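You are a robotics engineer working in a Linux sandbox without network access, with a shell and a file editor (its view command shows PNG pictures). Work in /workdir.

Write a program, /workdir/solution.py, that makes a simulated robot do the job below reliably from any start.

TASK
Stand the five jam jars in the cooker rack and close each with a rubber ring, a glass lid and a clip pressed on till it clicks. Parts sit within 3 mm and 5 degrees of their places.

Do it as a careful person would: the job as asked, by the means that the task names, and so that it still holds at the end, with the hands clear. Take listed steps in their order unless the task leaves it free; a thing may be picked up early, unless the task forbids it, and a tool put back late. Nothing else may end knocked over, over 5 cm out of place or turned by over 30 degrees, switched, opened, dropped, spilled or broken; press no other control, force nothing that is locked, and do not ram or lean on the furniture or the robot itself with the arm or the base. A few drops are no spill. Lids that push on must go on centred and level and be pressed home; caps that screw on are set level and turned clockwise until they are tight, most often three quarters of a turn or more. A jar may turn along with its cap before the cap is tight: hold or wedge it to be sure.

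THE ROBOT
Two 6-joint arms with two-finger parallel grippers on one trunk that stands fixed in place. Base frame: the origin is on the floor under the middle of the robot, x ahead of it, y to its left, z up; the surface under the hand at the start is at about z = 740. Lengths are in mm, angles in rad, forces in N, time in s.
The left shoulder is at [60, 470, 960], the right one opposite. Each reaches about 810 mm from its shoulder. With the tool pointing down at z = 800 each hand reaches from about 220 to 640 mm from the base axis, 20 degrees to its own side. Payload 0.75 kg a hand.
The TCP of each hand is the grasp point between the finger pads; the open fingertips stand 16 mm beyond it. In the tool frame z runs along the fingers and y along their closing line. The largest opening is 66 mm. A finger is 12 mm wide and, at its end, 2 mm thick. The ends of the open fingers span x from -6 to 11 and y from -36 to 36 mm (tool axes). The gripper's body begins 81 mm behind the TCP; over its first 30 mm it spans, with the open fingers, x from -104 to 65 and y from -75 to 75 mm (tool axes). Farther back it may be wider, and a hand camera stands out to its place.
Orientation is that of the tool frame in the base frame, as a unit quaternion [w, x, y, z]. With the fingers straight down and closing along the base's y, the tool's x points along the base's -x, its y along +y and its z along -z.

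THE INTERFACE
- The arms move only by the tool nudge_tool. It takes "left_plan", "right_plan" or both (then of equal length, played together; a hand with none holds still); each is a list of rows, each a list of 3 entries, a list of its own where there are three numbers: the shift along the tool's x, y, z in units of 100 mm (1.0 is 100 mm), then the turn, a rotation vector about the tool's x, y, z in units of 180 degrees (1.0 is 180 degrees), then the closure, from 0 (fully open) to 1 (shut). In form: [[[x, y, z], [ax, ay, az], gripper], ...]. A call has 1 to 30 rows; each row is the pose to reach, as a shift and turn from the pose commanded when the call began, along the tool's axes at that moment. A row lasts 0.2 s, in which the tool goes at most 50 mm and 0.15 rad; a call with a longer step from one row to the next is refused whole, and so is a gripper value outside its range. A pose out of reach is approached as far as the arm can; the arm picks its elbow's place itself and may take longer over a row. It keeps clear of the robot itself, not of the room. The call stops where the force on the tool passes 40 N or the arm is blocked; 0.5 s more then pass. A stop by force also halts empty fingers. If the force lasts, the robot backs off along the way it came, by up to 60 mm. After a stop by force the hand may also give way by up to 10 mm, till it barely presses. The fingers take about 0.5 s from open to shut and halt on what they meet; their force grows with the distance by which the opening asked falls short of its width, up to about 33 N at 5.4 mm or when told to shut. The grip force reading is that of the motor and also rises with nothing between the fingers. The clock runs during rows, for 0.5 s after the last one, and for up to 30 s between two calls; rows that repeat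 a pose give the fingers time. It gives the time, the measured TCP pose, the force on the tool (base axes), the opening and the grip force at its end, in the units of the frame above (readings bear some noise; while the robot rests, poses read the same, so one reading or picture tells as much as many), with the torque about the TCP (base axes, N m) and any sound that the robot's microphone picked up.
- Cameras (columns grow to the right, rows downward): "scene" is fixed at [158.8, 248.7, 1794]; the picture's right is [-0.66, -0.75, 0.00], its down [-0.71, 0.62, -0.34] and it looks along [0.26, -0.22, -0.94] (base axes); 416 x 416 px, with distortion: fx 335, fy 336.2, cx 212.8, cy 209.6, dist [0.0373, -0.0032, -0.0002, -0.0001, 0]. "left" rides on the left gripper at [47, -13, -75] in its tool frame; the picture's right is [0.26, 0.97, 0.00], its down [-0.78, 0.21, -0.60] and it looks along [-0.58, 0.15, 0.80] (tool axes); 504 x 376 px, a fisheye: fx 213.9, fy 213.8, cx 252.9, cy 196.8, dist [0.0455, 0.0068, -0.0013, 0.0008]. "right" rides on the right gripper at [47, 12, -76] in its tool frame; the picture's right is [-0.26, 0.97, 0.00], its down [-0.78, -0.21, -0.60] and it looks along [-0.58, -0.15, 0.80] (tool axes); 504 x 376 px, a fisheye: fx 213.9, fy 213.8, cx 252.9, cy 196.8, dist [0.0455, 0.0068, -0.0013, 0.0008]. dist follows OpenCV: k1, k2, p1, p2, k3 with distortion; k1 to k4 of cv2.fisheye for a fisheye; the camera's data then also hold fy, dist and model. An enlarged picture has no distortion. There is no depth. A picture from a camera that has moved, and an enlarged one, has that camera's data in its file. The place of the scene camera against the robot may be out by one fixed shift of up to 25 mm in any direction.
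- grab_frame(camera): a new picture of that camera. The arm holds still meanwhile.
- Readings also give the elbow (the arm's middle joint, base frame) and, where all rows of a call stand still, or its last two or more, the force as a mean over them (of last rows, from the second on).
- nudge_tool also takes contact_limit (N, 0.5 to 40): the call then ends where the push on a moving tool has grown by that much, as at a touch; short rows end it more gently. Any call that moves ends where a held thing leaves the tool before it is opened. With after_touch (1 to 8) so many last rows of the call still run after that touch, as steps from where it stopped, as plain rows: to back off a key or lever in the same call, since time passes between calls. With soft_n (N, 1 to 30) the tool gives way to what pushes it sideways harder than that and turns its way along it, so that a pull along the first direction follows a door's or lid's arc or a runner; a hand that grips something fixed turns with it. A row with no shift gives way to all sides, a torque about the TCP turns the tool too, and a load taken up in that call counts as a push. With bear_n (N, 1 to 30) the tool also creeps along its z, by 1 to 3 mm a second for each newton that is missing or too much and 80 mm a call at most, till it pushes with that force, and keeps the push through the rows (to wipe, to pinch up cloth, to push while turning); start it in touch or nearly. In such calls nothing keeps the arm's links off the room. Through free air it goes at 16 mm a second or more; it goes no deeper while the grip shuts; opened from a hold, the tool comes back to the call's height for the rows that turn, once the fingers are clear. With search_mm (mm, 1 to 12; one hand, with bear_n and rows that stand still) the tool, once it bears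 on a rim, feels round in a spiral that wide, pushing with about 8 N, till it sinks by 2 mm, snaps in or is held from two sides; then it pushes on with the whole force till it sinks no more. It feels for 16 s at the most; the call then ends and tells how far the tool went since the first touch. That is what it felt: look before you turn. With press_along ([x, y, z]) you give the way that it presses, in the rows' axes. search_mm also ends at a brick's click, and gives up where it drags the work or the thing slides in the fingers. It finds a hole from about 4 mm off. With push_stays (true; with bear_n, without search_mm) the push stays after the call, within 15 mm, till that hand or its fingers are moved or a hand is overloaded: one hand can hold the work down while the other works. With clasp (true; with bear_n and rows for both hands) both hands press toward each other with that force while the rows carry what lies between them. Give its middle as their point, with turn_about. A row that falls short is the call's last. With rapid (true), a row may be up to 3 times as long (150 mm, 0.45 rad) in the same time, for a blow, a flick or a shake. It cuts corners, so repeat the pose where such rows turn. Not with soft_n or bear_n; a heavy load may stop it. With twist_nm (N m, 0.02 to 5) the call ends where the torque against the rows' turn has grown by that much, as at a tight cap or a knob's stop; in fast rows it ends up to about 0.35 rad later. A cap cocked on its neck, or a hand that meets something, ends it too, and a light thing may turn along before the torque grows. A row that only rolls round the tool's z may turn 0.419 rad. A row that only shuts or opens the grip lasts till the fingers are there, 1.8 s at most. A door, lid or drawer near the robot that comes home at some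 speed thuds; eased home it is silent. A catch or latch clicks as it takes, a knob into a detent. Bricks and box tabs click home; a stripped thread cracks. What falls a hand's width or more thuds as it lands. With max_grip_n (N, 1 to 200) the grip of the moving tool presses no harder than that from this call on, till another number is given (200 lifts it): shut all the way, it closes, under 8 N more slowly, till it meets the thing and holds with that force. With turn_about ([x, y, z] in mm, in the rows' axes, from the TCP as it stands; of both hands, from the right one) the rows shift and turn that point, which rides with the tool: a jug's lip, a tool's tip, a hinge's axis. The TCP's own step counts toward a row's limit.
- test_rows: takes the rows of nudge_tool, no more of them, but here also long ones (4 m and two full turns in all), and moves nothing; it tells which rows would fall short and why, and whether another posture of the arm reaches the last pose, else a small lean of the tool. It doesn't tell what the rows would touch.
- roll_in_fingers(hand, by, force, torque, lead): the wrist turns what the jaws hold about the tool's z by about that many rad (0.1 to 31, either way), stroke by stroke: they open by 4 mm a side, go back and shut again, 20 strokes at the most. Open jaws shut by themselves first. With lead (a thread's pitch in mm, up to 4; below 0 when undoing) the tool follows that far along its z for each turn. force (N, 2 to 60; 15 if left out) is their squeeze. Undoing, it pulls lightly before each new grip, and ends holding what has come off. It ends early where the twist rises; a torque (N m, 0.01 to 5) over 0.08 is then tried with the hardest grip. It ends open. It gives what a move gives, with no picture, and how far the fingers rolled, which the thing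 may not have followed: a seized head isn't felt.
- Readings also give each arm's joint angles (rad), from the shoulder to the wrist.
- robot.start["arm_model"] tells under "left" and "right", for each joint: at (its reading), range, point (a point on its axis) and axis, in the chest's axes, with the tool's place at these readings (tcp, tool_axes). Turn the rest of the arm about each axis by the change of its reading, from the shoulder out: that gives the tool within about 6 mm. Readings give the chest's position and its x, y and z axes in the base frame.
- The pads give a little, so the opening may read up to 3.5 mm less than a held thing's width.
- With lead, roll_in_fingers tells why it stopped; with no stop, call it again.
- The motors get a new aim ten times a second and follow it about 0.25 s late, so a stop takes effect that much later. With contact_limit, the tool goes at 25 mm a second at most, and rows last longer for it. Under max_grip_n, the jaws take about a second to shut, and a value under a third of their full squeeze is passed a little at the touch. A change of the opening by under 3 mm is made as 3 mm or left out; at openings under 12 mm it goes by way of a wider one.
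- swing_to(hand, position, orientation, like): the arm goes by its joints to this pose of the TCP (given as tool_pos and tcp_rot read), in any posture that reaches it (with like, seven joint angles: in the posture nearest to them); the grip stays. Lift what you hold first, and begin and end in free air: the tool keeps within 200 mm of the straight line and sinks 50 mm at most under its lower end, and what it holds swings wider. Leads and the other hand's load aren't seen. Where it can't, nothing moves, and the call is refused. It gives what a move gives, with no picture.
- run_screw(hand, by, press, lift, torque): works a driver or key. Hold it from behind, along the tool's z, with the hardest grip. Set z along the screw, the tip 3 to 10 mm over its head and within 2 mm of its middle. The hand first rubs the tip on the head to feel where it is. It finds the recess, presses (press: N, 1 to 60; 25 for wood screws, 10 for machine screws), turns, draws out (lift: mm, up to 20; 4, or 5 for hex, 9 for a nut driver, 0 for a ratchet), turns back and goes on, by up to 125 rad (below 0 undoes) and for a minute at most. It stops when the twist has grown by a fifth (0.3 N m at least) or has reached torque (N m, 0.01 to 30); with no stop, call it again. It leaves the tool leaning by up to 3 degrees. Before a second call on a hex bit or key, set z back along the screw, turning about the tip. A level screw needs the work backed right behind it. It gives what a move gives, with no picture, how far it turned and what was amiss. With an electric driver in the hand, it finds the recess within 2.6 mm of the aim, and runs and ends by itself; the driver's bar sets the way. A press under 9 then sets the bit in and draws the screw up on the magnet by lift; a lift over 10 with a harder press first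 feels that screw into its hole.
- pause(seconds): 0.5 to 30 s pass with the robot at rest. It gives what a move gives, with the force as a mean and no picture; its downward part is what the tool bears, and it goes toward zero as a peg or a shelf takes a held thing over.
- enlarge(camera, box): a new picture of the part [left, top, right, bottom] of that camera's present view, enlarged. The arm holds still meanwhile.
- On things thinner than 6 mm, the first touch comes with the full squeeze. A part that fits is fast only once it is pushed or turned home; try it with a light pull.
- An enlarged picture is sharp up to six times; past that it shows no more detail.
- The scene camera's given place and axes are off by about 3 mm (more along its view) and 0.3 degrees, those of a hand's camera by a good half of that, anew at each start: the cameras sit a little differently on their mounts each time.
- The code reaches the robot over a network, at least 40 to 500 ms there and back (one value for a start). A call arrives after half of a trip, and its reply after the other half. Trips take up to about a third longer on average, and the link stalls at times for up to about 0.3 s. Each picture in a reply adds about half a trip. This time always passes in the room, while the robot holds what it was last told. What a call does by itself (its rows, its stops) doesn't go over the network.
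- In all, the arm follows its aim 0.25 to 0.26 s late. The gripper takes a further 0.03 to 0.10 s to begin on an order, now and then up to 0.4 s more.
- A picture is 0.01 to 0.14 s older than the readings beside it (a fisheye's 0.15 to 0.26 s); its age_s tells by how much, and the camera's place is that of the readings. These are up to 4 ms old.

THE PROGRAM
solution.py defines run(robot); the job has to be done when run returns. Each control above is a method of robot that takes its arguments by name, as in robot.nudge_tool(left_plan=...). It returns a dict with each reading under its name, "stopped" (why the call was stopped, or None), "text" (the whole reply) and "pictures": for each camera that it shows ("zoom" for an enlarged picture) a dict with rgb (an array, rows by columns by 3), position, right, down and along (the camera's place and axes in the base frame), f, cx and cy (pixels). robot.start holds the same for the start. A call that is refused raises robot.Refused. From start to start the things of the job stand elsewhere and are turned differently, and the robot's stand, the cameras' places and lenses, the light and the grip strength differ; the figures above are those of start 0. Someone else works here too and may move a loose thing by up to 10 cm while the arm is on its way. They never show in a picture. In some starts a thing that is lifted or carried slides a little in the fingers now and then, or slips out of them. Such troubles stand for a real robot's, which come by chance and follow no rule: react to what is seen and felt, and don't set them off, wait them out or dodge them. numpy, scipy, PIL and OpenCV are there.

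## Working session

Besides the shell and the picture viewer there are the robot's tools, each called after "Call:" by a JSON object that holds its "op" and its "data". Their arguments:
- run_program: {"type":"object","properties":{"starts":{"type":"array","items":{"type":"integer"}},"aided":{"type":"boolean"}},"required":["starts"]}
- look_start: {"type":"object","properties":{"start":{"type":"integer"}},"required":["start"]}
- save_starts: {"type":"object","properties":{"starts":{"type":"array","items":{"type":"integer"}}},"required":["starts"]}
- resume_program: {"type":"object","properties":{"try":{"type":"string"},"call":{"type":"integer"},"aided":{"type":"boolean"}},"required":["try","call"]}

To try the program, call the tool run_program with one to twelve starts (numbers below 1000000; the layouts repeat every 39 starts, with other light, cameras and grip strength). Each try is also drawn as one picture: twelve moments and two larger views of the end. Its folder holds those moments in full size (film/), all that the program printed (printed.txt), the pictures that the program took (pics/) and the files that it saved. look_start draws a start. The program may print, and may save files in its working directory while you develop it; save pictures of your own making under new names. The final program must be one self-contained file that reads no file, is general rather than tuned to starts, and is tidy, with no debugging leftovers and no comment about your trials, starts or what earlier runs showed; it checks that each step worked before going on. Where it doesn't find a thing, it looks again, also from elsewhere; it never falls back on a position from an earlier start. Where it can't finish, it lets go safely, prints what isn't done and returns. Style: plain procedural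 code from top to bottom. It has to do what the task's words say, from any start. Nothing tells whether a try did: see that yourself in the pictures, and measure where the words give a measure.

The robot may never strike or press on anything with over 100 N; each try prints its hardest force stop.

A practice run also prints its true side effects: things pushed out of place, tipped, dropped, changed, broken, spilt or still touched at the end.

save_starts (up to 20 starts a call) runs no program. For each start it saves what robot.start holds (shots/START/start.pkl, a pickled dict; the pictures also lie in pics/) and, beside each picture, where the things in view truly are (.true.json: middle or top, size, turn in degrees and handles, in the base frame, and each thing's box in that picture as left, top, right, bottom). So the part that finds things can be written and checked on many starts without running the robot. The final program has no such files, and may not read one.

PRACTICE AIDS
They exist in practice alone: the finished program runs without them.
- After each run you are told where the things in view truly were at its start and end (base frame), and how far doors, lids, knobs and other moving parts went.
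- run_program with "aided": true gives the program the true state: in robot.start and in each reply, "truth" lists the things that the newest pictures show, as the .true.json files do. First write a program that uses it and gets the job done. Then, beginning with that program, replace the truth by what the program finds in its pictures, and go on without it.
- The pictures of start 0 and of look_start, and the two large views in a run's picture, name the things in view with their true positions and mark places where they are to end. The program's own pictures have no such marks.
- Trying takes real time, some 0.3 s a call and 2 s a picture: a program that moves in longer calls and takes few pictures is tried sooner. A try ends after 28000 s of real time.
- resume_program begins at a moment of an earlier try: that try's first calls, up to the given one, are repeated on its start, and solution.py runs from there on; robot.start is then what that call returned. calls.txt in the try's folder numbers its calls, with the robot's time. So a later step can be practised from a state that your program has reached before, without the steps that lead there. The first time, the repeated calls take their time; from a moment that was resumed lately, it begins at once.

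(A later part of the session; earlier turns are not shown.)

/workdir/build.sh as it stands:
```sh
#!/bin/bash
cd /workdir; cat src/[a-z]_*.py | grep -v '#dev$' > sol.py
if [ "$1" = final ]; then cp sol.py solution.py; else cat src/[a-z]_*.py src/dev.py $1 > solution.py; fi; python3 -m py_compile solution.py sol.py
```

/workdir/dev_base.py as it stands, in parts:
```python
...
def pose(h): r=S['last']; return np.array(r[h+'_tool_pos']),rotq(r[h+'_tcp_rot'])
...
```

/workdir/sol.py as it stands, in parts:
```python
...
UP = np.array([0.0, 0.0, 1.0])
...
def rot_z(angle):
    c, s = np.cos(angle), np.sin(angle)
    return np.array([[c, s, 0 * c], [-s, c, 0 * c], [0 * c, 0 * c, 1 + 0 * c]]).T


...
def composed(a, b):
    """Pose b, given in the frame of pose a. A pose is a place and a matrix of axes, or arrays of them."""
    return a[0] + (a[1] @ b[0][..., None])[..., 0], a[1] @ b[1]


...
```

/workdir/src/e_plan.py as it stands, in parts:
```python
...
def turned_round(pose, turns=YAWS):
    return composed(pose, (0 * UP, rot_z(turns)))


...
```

```bash
cd /workdir && cat src/d_world.py
```

```text
# ---------------------------------------------------------------- what lies where

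KINDS = ("jar", "ring", "lid", "clip")
SEAT = {"socket": PLATE, "jar": PLATE, "ring": PLATE + FLANGE, "lid": PLATE + FLANGE + 2, "clip": PLATE + FLANGE + 13.4}
STACK_TOP = (SOCKET_TOP, PLATE + 66, PLATE + 66, PLATE + 73, PLATE + 87)
RING_STAND = TABLE + 20.0
OVERHEAD = 895.0
CELL = 5.0
CELLS = plan_grid(np.array([550.0, 100.0, TABLE]), 800, CELL)
MAP = {"bare": np.zeros(CELLS.shape[:2], bool), "height": np.zeros(CELLS.shape[:2]), "room": np.zeros(CELLS.shape[:2])}
PARTS = []
STACKS = []


def cell_of(points):
    return tuple(np.moveaxis(np.clip(np.round((points - CELLS[0, 0])[..., :2] / CELL).astype(int), 0, len(CELLS) - 1), -1, 0))


def map_large_things():
    """Give a height to what hides much of the table: the rings' board is low, the card behind the rack rises steeply."""
    solid = cv2.morphologyEx(np.uint8(~MAP["bare"]), cv2.MORPH_OPEN, cv2.getStructuringElement(cv2.MORPH_ELLIPSE, (15, 15)))
    labels, board = cv2.connectedComponents(solid)[1], np.zeros(solid.shape, bool)
    for place in (part["pose"][0] for part in PARTS if part["pose"][0][2] > TABLE + 10):
        board |= (solid > 0) & (labels == labels[cell_of(place)]) & (apart(CELLS, place) < 120)
    ahead = CELLS - RACK["centre"]
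    card = (solid > 0) & ~board & (ahead[..., 0] > 125) & (abs(ahead[..., 1]) < 380)
    rise = np.minimum(3 * CELL * cv2.distanceTransform(solid, cv2.DIST_L2, 5), 260)
    MAP["height"] = np.maximum(cv2.dilate(card * (TABLE + rise), np.ones((5, 5))), board * (TABLE + 10))
    MAP["room"] = CELL * cv2.distanceTransform(1 - solid, cv2.DIST_L2, 5)


def middle_of(part):
    return placed(part["pose"], [-7.0 * (part["kind"] == "clip"), 0, 0])


def forget(part):
    PARTS[:] = [other for other in PARTS if other is not part]


def parts_at(stack):
    return [part for part in PARTS if apart(part["pose"][0], stack["place"]) < 35]


def obstacles(without=None):
    """Upright cylinders round what stands on the rack and the table, as rows of x, y, radius and top, without those at a given place."""
    rows = [(*place[:2], 15, PLATE + 35) for place in on_rack(HANDLES)]
    rows += [(*stack["place"][:2], 29.5, STACK_TOP[stack["done"]]) for stack in STACKS]
    rows += [(*middle_of(part)[:2], 36 if part["kind"] == "clip" else 28, part["pose"][0][2] + HEIGHT[part["kind"]]) for part in PARTS]
    return np.array([row for row in np.array(rows) if without is None or apart(row, without) > 10])


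def ground_under(points):
    return np.maximum(MAP["height"][cell_of(points)], np.where(apart(points, RACK["centre"]) < PLATE_RADIUS + 3, PLATE, TABLE))


def hand_points(gap):
    """Points on the fingers and on the gripper's body, in the tool frame."""
    rail = [(x, y, -81) for x in (-25, 25) for y in np.linspace(-75, 75, 7)]
    camera = [(x, y, z) for x, z in ((45, -75), (65, -75), (65, -111), (55, -150)) for y in (-38, -13, 13, 38)]
    block = [(x, y, z) for x, z in ((-55, -81), (-80, -81), (-104, -81), (-104, -111), (-55, -150)) for y in (-30, 0, 30)]
    return np.vstack([finger_points(gap), rail, camera, block])


def clearance(poses, points, cylinders):
    """For each of many tool poses, the least distance of the tool's points from the things on the table."""
    world = poses[0][:, None] + points @ undone(poses[1])
    ground = ground_under(world)
    least = world[..., 2] - ground + 25 * ((ground < RING_STAND) & (world[..., 2] > ground - 3))
    for cylinder in cylinders[apart(cylinders[:, None], poses[0]).min(1) < 220]:
        least = np.minimum(least, np.maximum(apart(world, cylinder) - cylinder[2], world[..., 2] - cylinder[3]))
    return least.min(1)


def overhead(hand, pose):
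    """The pose lifted over all that stands on the table, and drawn in a little where the arm is stretched."""
    rise = np.maximum(OVERHEAD - pose[0][..., 2:], 0)
    outward = (pose[0] - HAND * pose[1][..., 2] - shoulder(hand)) * [1, 1, 0]
    reach = np.linalg.norm(outward, axis=-1, keepdims=True)
    return pose[0] + rise * (UP - np.clip((reach - 540) / 300, 0, 0.15) * outward / reach), pose[1]


def travel(robot, hand, goal, like=None):
    """Rise, swing over everything and come down to a pose; False if the move was stopped."""
    arm = ARM[hand]
    if true_pose(hand)[0][2] < OVERHEAD - 15 and not follow(robot, hand, [overhead(hand, true_pose(hand))], 20):
        return False
    end = joints_to_reach(hand, overhead(hand, goal), joints_to_reach(hand, goal) if like is None else like)
    points = np.vstack([hand_points(66), arm["load"]])
    for rise in np.arange(0, 0.65, 0.1):
        middle = (arm["q"] + end) / 2 + rise * np.array([0, -1, 0.5, 0, 0, 0])
        path = np.vstack([np.linspace(arm["q"], middle, 12), np.linspace(middle, end, 12)])
        room = clearance(tool_at(hand, path.T, arm["faults"]), points, obstacles())
        if room.min() > min(40, room[0] - 3, room[-1] - 3):
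            break
    if (rise > 0 and not swing(robot, hand, middle)) or not swing(robot, hand, end):
        return False
    return goal[0][2] > OVERHEAD or follow(robot, hand, [goal], 20)


def park(robot, hand):
    pose = np.array([260.0, -560.0 * SIDE[hand], 1010.0]), aim(-0.3 * SIDE[hand], 0.1)
    for _ in range(2):
        if not ARM[hand]["parked"]:
            ARM[hand]["parked"] = travel(robot, hand, pose) if STACKS else swing(robot, hand, joints_to_reach(hand, pose))
    return ARM[hand]["parked"]


def make_way_for(robot, hand):
    return park(robot, "left" if hand == "right" else "right")


def look_over(robot, centre, swivel=0.0, aside=0.0):
    """A picture of a patch of the table from high above, or from a little aside; None where neither hand gets one."""
    for hand in sorted(SIDE, key=lambda hand: apart(centre, shoulder(hand))):
        pose = vantage(hand, centre + aside, 330, swivel, lean=0.15 if centre[0] < 700 else 0.5, high=0.5)
        if pose is not None and pose[0][2] > OVERHEAD - 15 and make_way_for(robot, hand) and travel(robot, hand, pose):
            return look(robot, hand, circle(centre + 10 * UP, 145))
    return None


def note_parts(view, centre):
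    """Add the loose parts that a picture shows; of two sightings at one place the better one counts."""
    for kind, height in (("jar", TABLE), ("lid", TABLE), ("clip", TABLE), ("ring", RING_STAND), ("ring", TABLE)):
        for quality, pose in spot(view, kind, at_height(centre, height), 170, 6):
            if kind == "ring":
                pose = tab_turned(view, pose) or pose
            part = dict(kind=kind, pose=pose, quality=quality)
            rivals = [other for other in PARTS if apart(middle_of(other), middle_of(part)) < 45]
            if (quality > (0.7 if kind == "clip" else 0.6) and apart(pose[0], RACK["centre"]) > PLATE_RADIUS + 15
                    and all(quality > other["quality"] for other in rivals)):
                for rival in rivals:
                    forget(rival)
                PARTS.append(part)


def missing(kind):
    """How many parts of a kind are neither in the rack nor seen."""
    return sum(stack["done"] <= KINDS.index(kind) for stack in STACKS) - sum(part["kind"] == kind for part in PARTS)


def patches(shift=0.0):
    """Middles of overlapping patches that cover the table, in an order that keeps the way short."""
    return [np.array([x + shift, y + shift, TABLE]) for k, y in enumerate(range(630, -451, -180)) for x in (330, 520, 710)[::1 - k % 2 * 2]]


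def survey(robot, centres, swivel=0.0, wanted=None):
    """Look over these patches, or only till no part of the wanted kinds is missing."""
    for centre in centres:
        if wanted and all(missing(kind) <= 0 for kind in wanted):
            break
        view = look_over(robot, centre, swivel)
        if view is not None:
            MAP["bare"] |= is_table(sample(log_colours(view, 1.5), project(view, CELLS))) & (apart(CELLS, centre) < 260)
            note_parts(view, centre)
            if wanted:
                drop_false_parts()


def drop_false_parts():
    """Forget what lies on the card, and the weakest sightings where there are too many."""
    PARTS[:] = sorted((part for part in PARTS if MAP["height"][cell_of(part["pose"][0])] < TABLE + 20), key=lambda part: part["quality"])
    for part in PARTS[:]:
        if missing(part["kind"]) < 0:
            forget(part)


def follow_rack(view):
    """Shift the rack and its stacks to where a picture from above shows its holes, if that is elsewhere."""
    match = match_holes(view, RACK["centre"], 150, RACK["yaw"] + np.radians(np.arange(-36, 36, 4)))
    if match is None:
        return
    holes, seen = match[0] - match[0].mean(0), match[1] - match[1].mean(0)
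    yaw = np.arctan2(np.cross(holes, seen)[:, 2].sum(), (holes * seen).sum())
    centre = (match[1] - match[0] @ rot_z(yaw).T).mean(0)
    say("rack seen", centre - RACK["centre"], np.degrees(wrap(yaw - RACK["yaw"])))  #dev
    if apart(centre, RACK["centre"]) + 76 * abs(wrap(yaw - RACK["yaw"])) > 3:
        for stack in STACKS:
            stack.update(place=centre + rot_z(yaw - RACK["yaw"]) @ (stack["place"] - RACK["centre"]), tab=stack["tab"] + yaw - RACK["yaw"])
        RACK.update(centre=centre, yaw=yaw)


def look_for_stray_ring(robot, centre):
    views = [look_over(robot, centre, aside=70 * flat(angle)) for angle in (0, 2.1, 4.2)]
    known = [part["pose"] for part in PARTS if part["kind"] == "ring"]
    known += [(at_height(stack["place"], SEAT["ring"]), rot_z(stack["tab"])) for stack in STACKS if stack["done"] > 1]
    pose = stray_ring(views, centre, 150, known) if all(views) else None
    if pose is not None and MAP["height"][cell_of(pose[0])] < TABLE + 40:
        PARTS.append(dict(kind="ring", pose=pose, quality=1.0))
```

```bash
cd /workdir && cat src/b_rack.py src/c_parts.py
```

```text
# ---------------------------------------------------------------- the rack as a landmark

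PLATE = TABLE + 8.0
PLATE_RADIUS = 112.85
SOCKET_TOP = PLATE + 16.0
SOCKETS = np.array([76 * flat(np.pi / 2 + k * 2 * np.pi / 5) for k in range(5)])
HOLES = np.vstack([SOCKETS * 16 / 76, SOCKETS * 34 / 76, -SOCKETS * 34 / 76])
HANDLES = np.array([119 * flat(np.radians(angle)) for angle in (-6.5, -173.5)])
RACK = {}


def on_rack(points):
    return RACK["centre"] + np.asarray(points, float) @ rot_z(RACK["yaw"]).T


def match_holes(view, near, within, yaws):
    """Match the rack's holes near a point; gives their model points, where they seem to be, and the rack's yaw."""
    grid = plan_grid(near, within, 0.7)
    plan = cv2.GaussianBlur(np.nan_to_num(sample(view["rgb"].astype(np.float32).min(2), project(view, grid))), (0, 0), 1.5)
    around = np.min([np.roll(plan, np.round(8 * flat(a)[:2]).astype(int), (0, 1)) for a in np.arange(8) * np.pi / 4], 0)
    depth = np.clip(around - plan, 0, None)
    peaks = np.argwhere((depth == cv2.dilate(depth, np.ones((11, 11)))) & (depth > 12))
    peaks = peaks[np.argsort(-depth[tuple(peaks.T)])[:25]]
    if len(peaks) < 7:
        return None
    spots = grid[tuple(peaks.T)]
    best = 0.0, None, None
    for yaw in yaws:
        for size in (0.9, 0.95, 1, 1.05, 1.1):
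            pattern = size * HOLES @ rot_z(yaw).T
            tries = pattern[None, None] + (spots[:, None] - pattern[None, :5])[:, :, None]
            gaps = np.linalg.norm(tries.reshape(-1, 15, 1, 3) - spots, axis=3)
            scores = np.exp(-gaps.min(2) ** 2 / 18).sum(1)
            if scores.max() > best[0]:
                best = scores.max(), gaps[scores.argmax()], yaw
    found = best[1].min(1) < 6
    if found.sum() < 9:
        return None
    return HOLES[found], spots[best[1].argmin(1)[found]], best[2]


def locate_on_rack(view, spread, reaches):
    """Shift the view's camera till the plate's edge and holes fit; also gives how many points of each fit."""
    image = brightness(view)
    points, along, outward = joined([round_outline(RACK["centre"], PLATE_RADIUS, 120)]
                                    + [round_outline(hole, 2.8, 8, -1) for hole in on_rack(HOLES)])
    change, scale = np.zeros(6), np.r_[[spread] * 3, [spread / 200] * 3]
    for reach in reaches:
        pixels, normals = outline_pixels(shifted(view, change), points, along, outward)
        edges, good = find_edges(image, pixels, normals, reach, 12)
        edges[120:], good[120:] = find_edges(image, pixels[120:], normals[120:], min(reach, 4), 12)

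        def misses(change):
            return ((project(shifted(view, change), points) - edges) * normals).sum(1)

        change = least_squares(lambda c: np.r_[misses(c)[good], 0.3 * c / scale], change, loss="cauchy",
                               f_scale=max(0.3, reach / 8), x_scale=scale).x
    fits = good & (abs(misses(change)) < 0.7)
    return shifted(view, change), fits[:120].sum(), fits[120:].sum()


def locate_afresh(view):
    """The true place of a camera that sees the empty rack and may be centimetres off."""
    match = match_holes(view, RACK["centre"], 110, RACK["yaw"] + np.radians([-12, -8, -4, 0, 4, 8, 12]))
    if match is None:
        return None
    change = least_squares(lambda c: np.r_[(project(shifted(view, c), on_rack(match[0])) - project(view, match[1])).ravel(), c[:3] / 8, c[3:] / 0.06],
                           np.zeros(6), loss="soft_l1", x_scale=[1, 1, 1, .01, .01, .01]).x
    view, on_edge, on_holes = locate_on_rack(shifted(view, change), 30, (14, 7, 3, 2))
    return view if on_edge > 55 and on_holes > 70 else None


def pose_looking_at(hand, point, azimuth, lean, distance, high=0.42, roll=0.0):
    """A tool pose whose camera has the point this far away, high above the picture's middle."""
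    axes = aim(azimuth, lean) @ rot_z(roll)
    place, camera_axes = ARM[hand]["mount"]
    ray = axes @ camera_axes @ [0, -np.sin(high), np.cos(high)]
    return point - distance * ray - axes @ place, axes


def vantage(hand, point, distance, swivel=0.0, lean=0.15, high=0.42, roll=0.0):
    """The most upright pose in easy reach from which the hand's camera sees the point, or None."""
    azimuth = heading(point - shoulder(hand)) + swivel
    for lean in np.r_[np.arange(lean, 1.0, 0.09), np.arange(lean, -0.3, -0.09)]:
        pose = pose_looking_at(hand, point, azimuth, lean, distance, high, roll)
        if joint_margin(hand, joints_to_reach(hand, pose)) > 0.05:
            return pose
    return None


def find_rack(robot):
    """Look over the table's middle till the rack's pattern of holes shows."""
    for hand, x, y in (("left", 480, 0), ("right", 480, 0), ("left", 480, 180), ("right", 480, -180), ("left", 360, 0), ("right", 600, 0)):
        spot = np.array([x, y, PLATE])
        swing(robot, hand, joints_to_reach(hand, vantage(hand, spot, 340, lean=0.3)))
        match = match_holes(look(robot, hand, circle(spot, 190)), spot, 200, np.radians(np.arange(-126, -54, 4)))
        if match is not None:
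            RACK.update(centre=(match[1] - match[0] @ rot_z(match[2]).T).mean(0), yaw=match[2])
            return hand
        park(robot, hand)
    return None


def measure_fingers(robot, hand):
    """See where the open fingertips truly are against the camera, and put the TCP there."""
    arm = ARM[hand]
    outlines = [line_outline(np.array([[9, s * 32.85, 16], [-1.35, s * 32.85, 16], [-10.9, s * 35.6, -10]]), 0.8) for s in (-1, 1)]
    view = look(robot, hand, placed(true_pose(hand), joined(outlines)[0]), 20)
    view = dict(seen_from(view, hand, LEVEL), fingers=0 * view["fingers"])
    (shift, _), found = fit_outline(view, joined(outlines), (-arm["faults"][6, :3], np.eye(3)), [3, 3, 4, 0, 0, 0])
    if found > 0.6:
        arm["mount"] = arm["mount"][0] - shift, arm["mount"][1]
        arm["located"] = [(q, (placed(seen, shift), seen[1])) for q, seen in arm["located"]]
        arm["faults"][6, :3] += shift
    return found > 0.6


def calibrate(robot, hand):
    """Look at the rack from many postures, and learn how the arm differs from its readings."""
    arm = ARM[hand]
    for swivel, lean, distance, roll in ((0, 10, 300, 0), (0, 35, 270, 0), (35, 30, 300, 0), (60, 25, 290, 0), (20, 15, 260, 60),
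                                         (0, 40, 350, 0), (-35, 30, 300, 0), (-60, 25, 290, 0), (-20, 15, 260, -60), (0, 25, 240, 0)):
        pose = vantage(hand, RACK["centre"], distance, np.radians(swivel), np.radians(lean), roll=np.radians(roll))
        if pose is None or pose[0][2] < TABLE + 125:
            continue
        swing(robot, hand, joints_to_reach(hand, pose))
        view = locate_afresh(look(robot, hand, circle(RACK["centre"], 115), 25 if arm["rough"] else 8))
        if view is not None:
            arm["located"].append((view["q"], tool_of(view, hand)))
            arm["views"].append(view)
            fit_faults(hand)
    return len(arm["located"]) >= 4


def find_handles(views):
    """Turn the rack's frame by fifths till its handles' posts stand out from what is on both sides of them."""
    fifths = np.arange(5) * 2 * np.pi / 5
    posts = np.array([(114 + 0.3 * z) * flat(heading(handle) + side) + z * UP for handle in HANDLES for side in (-0.1, 0.1) for z in range(8, 28, 3)])
    posts, score = on_rack(posts @ undone(rot_z(fifths))), 0
    for view in views:
        side = 4.5 * np.cross(posts - view["place"], UP) / apart(posts, view["place"])[..., None]
        left, post, right = (sample(log_colours(view), project(view, posts + k * side)) for k in (-1, 0, 1))
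        standing_out = np.linalg.norm(post - left, axis=2) + np.linalg.norm(post - right, axis=2) - 2 * np.linalg.norm(left - right, axis=2)
        score += np.clip(np.nan_to_num(standing_out), 0, 0.4).mean(1)
    RACK["yaw"] += fifths[score.argmax()]


# ---------------------------------------------------------------- the parts and how they look

HEIGHT = {"jar": 66.0, "ring": 2.0, "lid": 11.0, "clip": 14.0}
FLANGE = 60.0
CIRCLES = {"socket": [(27.0, 16), (28.2, 16)],
           "jar": [(22.2, 49), (28, 60), (17.4, 66), (19, 66), (20.4, 60), (28, 54.5)],
           "ring": [(28, 2), (21.2, 2)],
           "lid": [(27.9, 10), (21.4, 5), (26.8, 11), (27.9, 0)]}
TAB_LINE = np.array([[27.1, 7, 2], [34.5, 5.5, 2], [36, 4, 2], [36, -4, 2], [34.5, -5.5, 2], [27.1, -7, 2]])
# A clip lying on its edge: x runs from the shoulders toward the arch, y from leg to leg.
CLIP_HALF = np.array([[-26.3, 31.6], [-21.75, 27.8], [-18.3, 29.4], [0, 29.4], [0, 21.8], [12.5, 9.0]])
CLIP_LINE = np.vstack([CLIP_HALF, CLIP_HALF[::-1] * [1, -1]])


def line_outline(corners, spacing):
    points, along = [], []
    for a, b in zip(corners[:-1], corners[1:]):
        length = np.linalg.norm(b - a)
        count = max(1, int(length / spacing))
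        points += [a + (b - a) * (k + 1) / (count + 1) for k in range(count)]
        along += [(b - a) / length] * count
    return np.array(points), np.array(along)


def outline_of(kind, count=72):
    """Points on a part's edges, in its own frame, and the edges' directions there."""
    if kind == "clip":
        return line_outline(np.c_[CLIP_LINE, [HEIGHT["clip"]] * len(CLIP_LINE)], 1.2)
    return joined([round_outline(height * UP, radius, count)[:2] for radius, height in CIRCLES[kind]])


def solid_outline(kind, eye):
    """As outline_of, but with a ring's tab, and with all the edges of a clip's strip that face an eye at this place."""
    points, along = outline_of(kind, 240 if kind == "ring" else 72)
    if kind == "ring":
        return joined([(points[points[:, 0] < 27], along[points[:, 0] < 27]), line_outline(TAB_LINE, 0.6)])
    if kind != "clip":
        return points, along
    across, middle = np.cross(along, UP), points - 7 * UP
    edges = [line_outline(np.array([[x, y, 0], [x, y, 14]]), 2.0) for x, y in CLIP_LINE]
    for side, level in ((-1, -1), (-1, 1), (1, -1), (1, 1)):
        shown = (side * ((eye - middle) * across).sum(1) > 0) | (level * (eye[2] - 7) > 0)
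        edges.append(((middle + 0.4 * side * across + 7 * level * UP)[shown], along[shown]))
    return joined(edges)


def fit_outline(view, outline, pose, spread, thin=False):
    """The pose, within about spread of the given one, at which the outline lies best on the picture's edges.

    With thin, the outline is a thin bright line. Also gives the share of the outline that was found.
    """
    image, spread = log_colours(view), np.asarray(spread, float)
    image[view["fingers"] > 0] = np.nan
    in_sight = sample(view["fingers"], project(view, placed(pose, outline[0]))[None])[0] != 1
    points, along = (part[in_sight] for part in outline)
    if len(points) < 15:
        return pose, 0.0
    trials = np.random.default_rng(1).uniform(-1, 1, (2500, 6))
    trials[0] = 0
    total, rows = np.zeros(6), np.arange(len(points))[:, None]
    for scale in (1, 0.6, 0.35, 0.2, 0.1, 0.05, 0.025):
        pixels, normals = outline_pixels(view, placed(pose, points), along @ pose[1].T, 0 * along)
        slope = np.stack([((project(view, placed(moved(pose, 0.01 * move), points)) - pixels) * normals).sum(1) * 100
                          for move in np.diag(spread * scale)], 1)
        shifts = slope @ trials.T
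        reach = int(min(abs(shifts).max(), 150)) + 8
        values = sample(image, pixels[:, None] + normals[:, None] * np.arange(-reach, reach + 0.1, 0.5)[None, :, None])
        if thin:
            side = int(round(1.6 * view["f"] / np.linalg.norm(pose[0] - view["place"]) + 2))
            grey = values.mean(2)
            strength = np.clip(grey - np.maximum(np.roll(grey, side, 1), np.roll(grey, -side, 1)), 0, None)
        else:
            strength = np.linalg.norm(np.roll(values, 2, 1) - np.roll(values, -2, 1), axis=2) / 1.7
        strength = np.nan_to_num(strength / (strength + 0.08)).astype(np.float32)
        smooth = cv2.GaussianBlur(strength, (0, 0), sigmaX=max(0.7, shifts.std() / 4), sigmaY=1e-3)
        scores = smooth[rows, np.clip(np.round(2 * (shifts + reach)).astype(int), 0, 4 * reach)].mean(0)
        scores -= 0.004 * ((total + trials * scale) ** 2 * (spread > 0)).sum(1)
        best = trials[np.argsort(-scores)[:5]].mean(0) * scale
        pose, total = moved(pose, best * spread), total + best
    return pose, float((strength[:, 2 * reach - 1:2 * reach + 2].max(1) > 0.4).mean())


def fit_part(view, kind, pose, spread):
    return fit_outline(view, solid_outline(kind, (view["place"] - pose[0]) @ pose[1]), pose, spread)


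def edge_directions(plan):
    """For each cell, how clearly an edge runs there and which way, as a vector at twice its normal's angle."""
    gx, gy = (np.nan_to_num(cv2.Sobel(plan, cv2.CV_32F, k, 1 - k) / 8).reshape(plan.shape[:2] + (-1,)) for k in (0, 1))
    xx, yy, xy = (cv2.GaussianBlur(g.mean(2), (0, 0), 0.8) for g in (gx * gx, gy * gy, gx * gy))
    return np.stack([xx - yy, 2 * xy]) / (xx + yy + 0.035 ** 2)


def outline_match(directions, points, along, grain):
    """How well the edges agree with the outline, for each place of its origin."""
    middle = int(44 / grain)
    kernels = np.zeros((2, 2 * middle + 1, 2 * middle + 1), np.float32)
    cells = tuple(np.round(points[:, :2].T / grain).astype(int) + middle)
    np.add.at(kernels[0], cells, along[:, 1] ** 2 - along[:, 0] ** 2)
    np.add.at(kernels[1], cells, -2 * along[:, 0] * along[:, 1])
    return sum(cv2.filter2D(d, -1, k, borderType=cv2.BORDER_CONSTANT) for d, k in zip(directions, kernels)) / len(points)


def tints(view, points):
    """Redness, greenness against blue, and brightness at these points, as logarithms."""
    r, g, b = np.nan_to_num(sample(log_colours(view), project(view, points)[None])[0]).T
    return r - g, g - b, (r + g + b) / 3


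def has_colour(view, kind, pose):
    """Whether jam is red, rubber orange and a lid pale green where this part would be."""
    if kind == "jar":
        red, green, _ = tints(view, placed(pose, np.vstack([circle(49 * UP, r) for r in (10, 15, 20)])))
        return np.mean((red > 0.3) & (green < 0.15)) > 0.3
    if kind == "ring":
        red, green, _ = tints(view, placed(pose, circle(2 * UP, 24.6)))
        return np.mean((red > 0.35) & (green > 0.18)) > 0.6
    if kind == "lid":
        red, green, light = tints(view, placed(pose, np.vstack([circle(10 * UP, r) for r in (8, 16, 23)])))
        around = tints(view, placed(pose, circle(5 * UP, 37)))[2]
        if pose[0][2] > PLATE + 30:
            return np.mean(red < 0.1) > 0.5
        return np.mean((red < 0) & (green > 0.01)) > 0.5 and np.median(light) > np.percentile(around, 30) + 0.3
    return True


def tab_turned(view, pose):
    """A ring's pose, turned so that its x axis points along the tab, or None if no tab shows."""
    outward = circle(0 * UP, 1, 180)
    ring, *beyond = sample(log_colours(view), project(view, placed(pose, [2 * UP + r * outward for r in (25, 30.5, 32, 33.5)])))
    unlike = np.mean(beyond, 0) - ring
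    alike = np.nan_to_num(np.clip(1 - np.linalg.norm(unlike - 0.5 * unlike.mean(1, keepdims=True), axis=1) / 0.25, 0, 1))
    left, tab, right = (np.mean([np.roll(alike, k + side) for k in range(-3, 4)], 0) for side in (-11, 0, 11))
    fit = tab - np.maximum(left, right)
    pose, quality = fit_outline(view, line_outline(TAB_LINE, 0.6), (pose[0], pose[1] @ rot_z(heading(outward[fit.argmax()]))), [0, 0, 0, 0, 0, 0.08])
    return pose if quality > 0.5 and fit.max() > 0.2 else None


def spot(view, kind, near, within, most=4):
    """Parts of a kind that rest at about near's height within this distance: (quality, pose), the best first."""
    grain, found = 1.3, []
    grid = plan_grid(near, within + 36, grain)
    pixel_size = np.linalg.norm(near - view["place"]) / view["f"]
    points, along = outline_of(kind)
    if kind == "clip":
        grey = log_colours(view, 0.6).mean(2)
        ridges = cv2.morphologyEx(grey, cv2.MORPH_TOPHAT, np.ones((int(1.2 / pixel_size) * 2 + 3,) * 2))
        plan = sample(cv2.GaussianBlur(ridges, (0, 0), 0.7 / pixel_size), project(view, grid + HEIGHT[kind] * UP))
        directions, yaws = edge_directions(plan), np.radians(np.arange(0, 360, 6))
        scores = np.array([outline_match(directions, points @ rot_z(yaw).T, along @ rot_z(yaw).T, grain) for yaw in yaws])
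    else:
        image, yaws = log_colours(view, max(0.8, 0.5 / pixel_size)), [0.0]
        scores = np.mean([outline_match(edge_directions(sample(image, project(view, grid + points[k, 2] * UP))),
                                        points[k:k + 72], along[k:k + 72], grain) for k in (0, 72)], 0)[None]
    best = scores.max(0) * (np.linalg.norm(grid - near, axis=2) < within)
    peaks = np.argwhere((best == cv2.dilate(best, np.ones((13, 13)))) & (best > 0.22))
    for cell in map(tuple, peaks[np.argsort(-best[tuple(peaks.T)])][:3 * most]):
        pose = grid[cell], rot_z(yaws[scores[(slice(None),) + cell].argmax()])
        if len(found) < most and has_colour(view, kind, pose) and all(apart(pose[0], other[0]) > 30 for _, other in found):
            pose, quality = fit_outline(view, (points, along), pose, [2.5, 2.5, 0, 0, 0, 0.09 * (kind == "clip")], kind == "clip")
            if quality > 0.5:
                found.append((quality, pose))
    return sorted(found, key=lambda entry: -entry[0])


def orange_in(view, known):
    """Where a picture shows rubber that belongs to none of the known rings."""
    colours = log_colours(view)
    orange = np.float32((colours[..., 0] - colours[..., 1] > 0.35) & (colours[..., 1] - colours[..., 2] > 0.18))
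    for pose in known:
        for line in [circle(UP, radius) for radius in (21, 25, 29)] + [TAB_LINE]:
            cv2.polylines(orange, [project(view, placed(pose, line)).clip(-9999, 9999).astype(np.int32)], True, 0,
                          int(6 * view["f"] / np.linalg.norm(pose[0] - view["place"])) + 1)
    return cv2.GaussianBlur(orange, (0, 0), 1.0)


def stray_ring(views, near, within, known):
    """The pose of an unknown ring that lies or leans any way about here, from its colour in several pictures; or None."""
    masks, rng = [orange_in(view, known) for view in views], np.random.default_rng(2)

    def orange(points):
        return np.mean([np.nan_to_num(sample(mask, project(view, points))) for mask, view in zip(masks, views)], 0)

    points = at_height(near, TABLE) + rng.uniform([-within - 25, -within - 25, 0], [within + 25, within + 25, 100], (900, 900, 3))
    points = points[orange(points) > 0.55]
    if len(points) < 10:
        return None
    band, beside = circle(UP, 24.6), np.vstack([circle(UP, 19), circle(UP, 30.2)])
    tilts = rot_z(rng.uniform(0, 2 * np.pi, 30000))[:, :, 0] * 1.5 * rng.uniform(0, 1, (30000, 1)) ** 1.5
    tries = np.c_[rng.choice(points, 30000) - Rotation.from_rotvec(tilts).apply(rng.choice(band, 30000)), tilts]
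    for scale in (1, 0.7, 0.5, 0.35, 0.2, 0.1, 0.05, 0):
        axes = undone(Rotation.from_rotvec(tries[:, 3:]).as_matrix())
        scores = orange(tries[:, None, :3] + band @ axes).mean(1) - orange(tries[:, None, :3] + beside @ axes).mean(1)
        best = tries[np.argsort(-scores)[:80]]
        tries = np.repeat(best, 50, 0) + scale * rng.normal(0, [2.5, 2.5, 4, 0.12, 0.12, 0], (4000, 6))
    pose = best[0, :3], turn(best[0, 3:])
    note(views[0], "stray", "ring", pose, scores.max(), (0 * UP, np.eye(3)))  #dev
    if scores.max() < 0.3:
        return None
    outward = circle(0 * UP, 1, 120)
    tab = np.mean([orange(placed(pose, (r * outward + UP) @ rot_z(side))[None])[0] for r in (31, 33.5) for side in (-0.1, 0, 0.1)], 0)
    return pose[0], pose[1] @ rot_z(heading(outward[tab.argmax()]))


def locate(view, kind, near):
    """The pose of a part that lies about here, or None; it counts as level unless a tilt fits clearly better."""
    yaw = rot_z(heading(near[1][:, 0]))
    starts = [(near[0], yaw)] + [pose for _, pose in spot(view, kind, near[0], 22, 1)]
    pose, quality = max((fit_outline(view, outline_of(kind), start, [2.5, 2.5, 2, 0, 0, 0.05 * (kind == "clip")], kind == "clip")
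                         for start in starts), key=lambda fit: fit[1])
    for start in [pose] + [near] * (near[1][2, 2] < 0.999):
        tilted, better = fit_outline(view, outline_of(kind), start, [4, 4, 4, 0.2, 0.2, 0], kind == "clip")
        if better > quality + 0.1:
            pose, quality = tilted, better
    note(view, "sight", kind, pose, quality, (near[0], near[1] if kind == "clip" else np.eye(3)))  #dev
    if quality < 0.55 or not has_colour(view, kind, pose):
        return None
    if kind != "clip":
        pose = pose[0], pose[1] @ rot_z(heading(near[1][:, 0] @ pose[1]))
    return (tab_turned(view, pose) or pose) if kind == "ring" else pose
```

```bash
cd /workdir && cat src/dev.py exp/full.py exp/e8.py t14.py t15.py show.py
```

```text
# ---- development only
import pickle, sys, time, traceback
np.set_printoptions(precision=1, suppress=True, linewidth=220)
LOG=[]; OUT=open('out.txt','w'); NCALL=[0]; CAP=[1200]
def say(*a):
    print(f'[{NCALL[0]}]',*[round(float(x),2) if isinstance(x,(float,np.floating)) else x for x in a],file=OUT); OUT.flush()
class Spy:
    def __init__(s,r): s.r=r; s.start=r.start; s.Refused=r.Refused; s.truth=r.start.get('truth')
    def __getattr__(s,n):
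        f=getattr(s.r,n)
        def g(**kw):
            if NCALL[0]>CAP[0]: raise RuntimeError('cap')
            rep=f(**kw); NCALL[0]+=1
            if 'left_tool_pos' in rep and n!='enlarge': LOG.append(dict(n=n,call=NCALL[0],hands=[h for h in SIDE if h+'_plan' in kw or kw.get('hand')==h],rep={k:v for k,v in rep.items() if k not in ('pictures','truth','text')}))
            if 'truth' in rep: s.truth=rep['truth']
            if rep.get('stopped'): say('STOP',rep['stopped'][:200])
            for l in rep['text'].split('\n'):
                if any(w in l for w in ('sound','click','thud','heard','short','reach','slid')) and l!='heard: snap': say('TEXT',l[:200])
            return rep
        return g
_send=send
def send(robot,hand,poses,closures=None,**o):
    n=len(LOG); r=_send(robot,hand,poses,closures,**o); LOG[-1]['cmd']=[joints_for(hand,p,ARM[hand]['q']) for p in poses]; LOG[-1]['hand']=hand; LOG[-1]['q']=ARM[hand]['q']; LOG[-1]['tag']=TAG[0]; return r
def keep(name='state'):
    A={h:dict(a,views=[]) for h,a in ARM.items()}
    pickle.dump((A,RACK,PARTS,STACKS,MAP,NCALL[0]),open(f'{name}_{NCALL[0]}.pkl','wb')); say('kept',name)
def restore(robot,path):
    a,r,p,st,m,n=pickle.load(open(path,'rb')); ARM.update(a); RACK.update(r); NCALL[0]=n; PARTS[:]=p; STACKS[:]=st; MAP.update(m)
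VIEWS=[]
_look=look
def look(robot,hand,points,margin=8):
    v=_look(robot,hand,points,margin); v['call']=NCALL[0]; v['tag']=TAG[0]; v['mount']=ARM[hand]['mount']; v['gap']=ARM[hand]['gap']; v['rack']=dict(RACK); v['tool']=tool_of(v,hand); VIEWS.append(v); return v
TAG=['']
def truth(robot,name): return [t for t in robot.start['truth'] if t['name']==name]
job=run
def run(robot):
    robot=Spy(robot); t0=time.time()
    try: main(robot)
    except Exception: say(traceback.format_exc()); print('EXC')
    keep('end'); say('real',time.time()-t0,'cpu',time.process_time())
    say('DONE',[s['done'] for s in STACKS]); [v.update(fingers=v['fingers'].astype(np.uint8)) for v in VIEWS]; pickle.dump(VIEWS,open('views.pkl','wb')); pickle.dump(LOG,open('log.pkl','wb'))
def note(view,what,kind,pose,quality,expected):
    view.setdefault('fits',[]).append((kind,pose)); view.setdefault('notes',[]).append((what,kind,pose,quality,expected)); say(' ',what,kind,round(quality,2),pose[0]-expected[0],'deg',np.degrees(turn_vector(pose[1]@expected[1].T)))
def resume(robot,run):
    import glob
    f=sorted(glob.glob(f'/workdir/runs/{run}/state_*.pkl'),key=lambda f:int(f.split('_')[-1][:-4]))
    for p in f:
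        a=pickle.load(open(p,'rb'))[0]
        if all(np.linalg.norm(a[h]['read'][0]-robot.start[h+'_tool_pos'])<4 for h in SIDE): restore(robot,p); return say('resumed',p)
    raise RuntimeError('no state')
main=job
def main(robot):
    resume(robot,'0[12][89]_start*'); drop_false_parts(); STACKS.sort(key=lambda s:-s['place'][0]); [s.setdefault('tab',0.) for s in STACKS]
    for p in PARTS:
        if p['kind']=='ring' and p['pose'][1][0,0]==1: p['pose']=(p['pose'][0],rot_z(np.pi))
    fill_rack(robot); park(robot,'left'); park(robot,'right')
import pickle,sys,glob
from sol import *
from lib0 import *
from t12 import plan_picture
def state(d,k=0):
    a,r,p,st,m,n=pickle.load(open(sorted(glob.glob(d+'/state_*.pkl'),key=lambda f:int(f.split('_')[-1][:-4]))[k],'rb')); ARM.update(a); RACK.update(r); PARTS[:]=p; STACKS[:]=st; MAP.update(m); return n
if __name__=='__main__':
  ims=[]
  for d in sys.argv[1:]:
    d='runs/'+d; state(d); ims.append(plan_picture([v for v in pickle.load(open(d+'/views.pkl','rb')) if v['tag']=='survey']))
    print(d,[(p['kind'],p['pose'][0].round(),round(p['quality'],2)) for p in PARTS if p['quality']<.75])
  sheet(ims,'a',2)
import pickle,sys,glob,time
from sol import *
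from t14 import state
def show(m):
    h=m['hold']; return f"{m['hand'][0].upper()}{np.degrees(np.arcsin(-h['pose'][1][2,0])):.0f}{'p' if h['pinch'] is not None else 'f' if m['kind']=='ring' and h['cost'][0]>=2 else ''}:{m['cost']:.1f}"+('' if m['stack'] is CUR[0] else f">({m['end'][0][0]:.0f},{m['end'][0][1]:.0f}{'j' if m['stack'] else ''})")
CUR=[None]
def order(stack): return stack["place"][1] * (-1 if stack["done"] in (1, 2) else 1) - stack["place"][0]
if __name__=='__main__':
 for d in sys.argv[1:]:
    state('runs/'+d); drop_false_parts(); print(d,len(free_spots())); [st.update(tab=0,tries=0) for st in STACKS]
    for p in PARTS:
        if p['kind']=='ring' and p['pose'][1][0,0]==1: p['pose']=(p['pose'][0],rot_z(np.pi))
        if in_the_racks_lee(p): m=plan_move([p],STACKS[0],False); print('   lee',p['kind'],p['pose'][0],m and show(m)); p['pose']=m['end'] if m else p['pose']
    for kind in KINDS:
        out=[]; t=time.time()
        for st in sorted(STACKS,key=order):
            CUR[0]=st
            for _ in range(4):
                m=plan_move([p for p in PARTS if p['kind']==kind],st)
                if m is None: out.append('NONE'); break
                out.append(show(m))
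                if m['stack'] is st:
                    forget(m['part']); st['done']+=1
                    if kind=='ring': st['tab']=heading(m['end'][1][:,0])
                    break
                m['part']['pose']=m['end']
            out.append('|')
        print('  ',kind,' '.join(out),f'{time.time()-t:.0f}s',flush=True)
import pickle,sys
from sol import *
from lib0 import *
run=lastrun() if sys.argv[1]=='-' else 'runs/'+sys.argv[1]
V=pickle.load(open(run+'/views.pkl','rb')); ims=[]
sel=[v for c in sys.argv[4:] for v in V if (int(c.split(':')[0])<=v['call']<=int(c.split(':')[-1]))]
for v in sel:
    im=v['rgb'].copy()
    for kind,pose in v.get('fits',[]):
        for p in project(v,placed(pose,solid_outline(kind,(v["place"]-pose[0])@pose[1])[0][::3])): cv2.circle(im,tuple(np.int32(np.clip(p,-9,999).round())),1,(0,0,255),-1)
    cv2.putText(im,f"{v['call']} {v['tag']}",(5,22),0,.7,(255,255,0),2); ims.append(im)
sheet(ims,'a',int(sys.argv[2]),int(sys.argv[3]))
```

```bash
cd /workdir && python3 - <<'E'
import re
p='src/e_plan.py'; s=open(p).read()
s=s.replace('''    return composed(pose, (0 * UP, rot_z(turns)))
''','''    axes = pose[1] @ rot_z(turns)
    return pose[0] + 0 * axes[..., 0], axes
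''')
open(p,'w').write(s)
E
./build.sh exp/full.py; (OMP_NUM_THREADS=1 timeout 500 python3 t15.py 018_start{0,1,2,3,4} > o1.txt 2>&1 &  OMP_NUM_THREADS=1 timeout 500 python3 t15.py 018_start{5,6,7,8,9} > o2.txt 2>&1; wait); cat o1.txt o2.txt
```

```text
018_start0 18
   jar L43:3.1 | L43:2.1 | L32:0.3 | L20:0.3 | L43:1.8 | 0s
   ring R20:1.3 | R20:1.6 | R20:0.5 | R20:0.5 | R8:0.4 | 1s
   lid R32:1.0 | R32:0.7 | R20:0.3 | R20:0.3 | R20:0.4 | 0s
   clip L-40:2.7 | L-40:3.9 | R20p:4.7>(330,-240) R-40:0.8 | L20p:4.4>(310,400) L-40:0.7 | L20p:4.8>(370,340) L-40:1.1 | 10s
018_start1 12
   jar R32:0.4 | L20:3.2>(390,60) R20:0.1 | L32:0.8 | L32:0.6 | L20:0.4 | 0s
   ring R20:2.0 | R20:0.8 | R8:0.7 | R20:0.3 | R8:0.6 | 1s
   lid R32:1.0 | R32:0.6 | R20:0.4 | R20:0.4 | R20:0.8 | 0s
   clip R20p:4.7>(350,-300) R-40:1.0 | R20p:4.4>(390,-340) R-40:0.6 | L-40:3.1 | L-40:1.5 | L-40:2.3 | 7s
018_start2 16
   jar L43:1.6 | L32:1.3 | L20:0.1 | L20:0.2 | L20:0.4 | 0s
   ring R20:4.0>(442,5j) L20:0.6 | R32:3.7 | R20:1.3 | R20:0.8 | R8:0.4 | 2s
   lid L20:0.3 | L32:1.1 | R32:0.7 | R20:0.5 | R20:0.4 | 0s
   clip L-40:2.7 | L-40:5.1 | L20p:4.7>(350,400) L-40:0.7 | L20p:4.9>(390,320) L-40:0.7 | L43p:7.5>(310,280) L-40:2.0 | 13s
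018_start3 12
   jar L43:1.2 | L32:0.9 | L20:0.2 | L20:0.2 | L53:3.4 | 0s
   ring R32:4.3>(462,83j) L20:0.5 | R32:5.7>(462,83j) L32:1.6 | R32:4.4>(462,83j) L20:0.3 | R32:2.0 | R32:1.0 | 3s
   lid L20:0.2 | L43:1.9 | L43:2.8 | R43:1.5 | R43:1.3 | 0s
   clip L-40:2.3 | L-40:2.4 | L-40:1.8 | L-40:1.7 | L53p:9.5>(330,280) L-40:1.0 | 4s
018_start4 12
   lee lid [227. -50. 740.] R32:6.6>(330,-300)
   jar L32:1.3 | L32:0.8 | L20:0.2 | L20:0.2 | L32:1.6 | 0s
   ring R20:0.8 | R8:0.7 | R8:0.5 | R8:0.5 | R8:0.4 | 1s
   lid R20:0.5 | R20:0.4 | R20:0.4 | R32:0.9 | R32:1.5 | 0s
   clip L-40:2.3 | L20p:6.1>(430,360) L-40:2.3 | L-40:1.8 | L20p:4.8>(410,380) L-40:0.6 | R20p:6.3>(330,-320) R-40:0.8 | 11s
018_start5 12
   jar L20:3.1>(330,60) R20:0.0 | L20:3.4>(330,60) R20:0.4 | L32:0.8 | L32:0.6 | L43:1.7 | 1s
   ring R20:0.8 | R20:1.4 | R8:0.5 | R20:0.4 | R8:0.4 | 1s
   lid L32:0.7 | R20:0.7 | R20:0.3 | R20:0.3 | R20:0.3 | 0s
   clip R20p:4.3>(330,-300) R-40:0.6 | L-40:4.2 | L20p:5.1>(370,60) R-40:1.3 | L20p:4.5>(390,400) L-40:0.8 | L-40:0.8 | 13s
018_start6 10
   jar L32:1.0 | L32:0.8 | L20:0.2 | L20:0.2 | L43:1.7 | 0s
   ring R32:2.2 | R20:1.5 | R20:0.4 | R20:0.6 | R20:0.1 | 1s
   lid L20:0.2 | R32:1.1 | R20:0.3 | R20:0.3 | R20:0.4 | 0s
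   clip L-40:3.2 | L-40:1.9 | L20p:4.3>(330,320) L-40:0.7 | L8p:4.4>(410,340) L-40:0.6 | L20p:5.0>(330,340) L-40:1.1 | 10s
018_start7 14
   jar L32:0.8 | L20:0.6 | L20:0.2 | L20:0.2 | L43:2.6 | 0s
   ring R20:3.7>(433,19j) L20:0.4 | R32:3.2 | R20:1.3 | R20:0.5 | R20:0.3 | 2s
   lid L20:0.6 | R43:2.5 | R32:0.9 | R20:0.6 | R20:0.4 | 0s
   clip L-40:2.2 | L-40:2.8 | L-40:3.2 | L20p:4.2>(410,340) L-40:0.6 | L20p:6.0>(330,340) L-40:2.4 | 7s
018_start8 14
   jar R20:0.1 | L53:4.4 | L32:0.6 | L32:0.5 | L43:3.4 | 0s
   ring R32:3.5 | R32:4.5 | R20:0.4 | R20:0.9 | R20:0.1 | 1s
   lid L32:0.7 | R43:1.5 | R32:0.6 | R20:0.3 | R20:0.3 | 0s
   clip L20p:4.6>(410,40) R-40:1.0 | L20p:7.9>(410,40) R-40:4.3 | L20p:4.8>(410,40) R-40:1.1 | L20p:5.2>(490,400) L-40:1.5 | L48p:8.1>(450,360) L-40:1.1 | 18s
018_start9 13
   lee clip [628. 102. 740.] L43p:10.6>(350,0)
   jar L20:0.3 | L20:0.3 | L20:0.2 | L20:0.3 | L20:0.5 | 0s
   ring R20:3.6>(398,81j) L20:0.4 | R20:3.8>(398,81j) L20:0.7 | R32:2.8 | R20:0.5 | R20:0.2 | 3s
   lid L20:0.3 | L20:0.6 | L32:0.8 | R32:0.8 | R32:0.7 | 0s
   clip L-40:2.1 | L-40:2.2 | L20p:4.2>(330,400) L-40:0.5 | L20p:4.3>(330,400) L-40:0.5 | L20p:6.1>(330,400) L-40:2.3 | 9s
```

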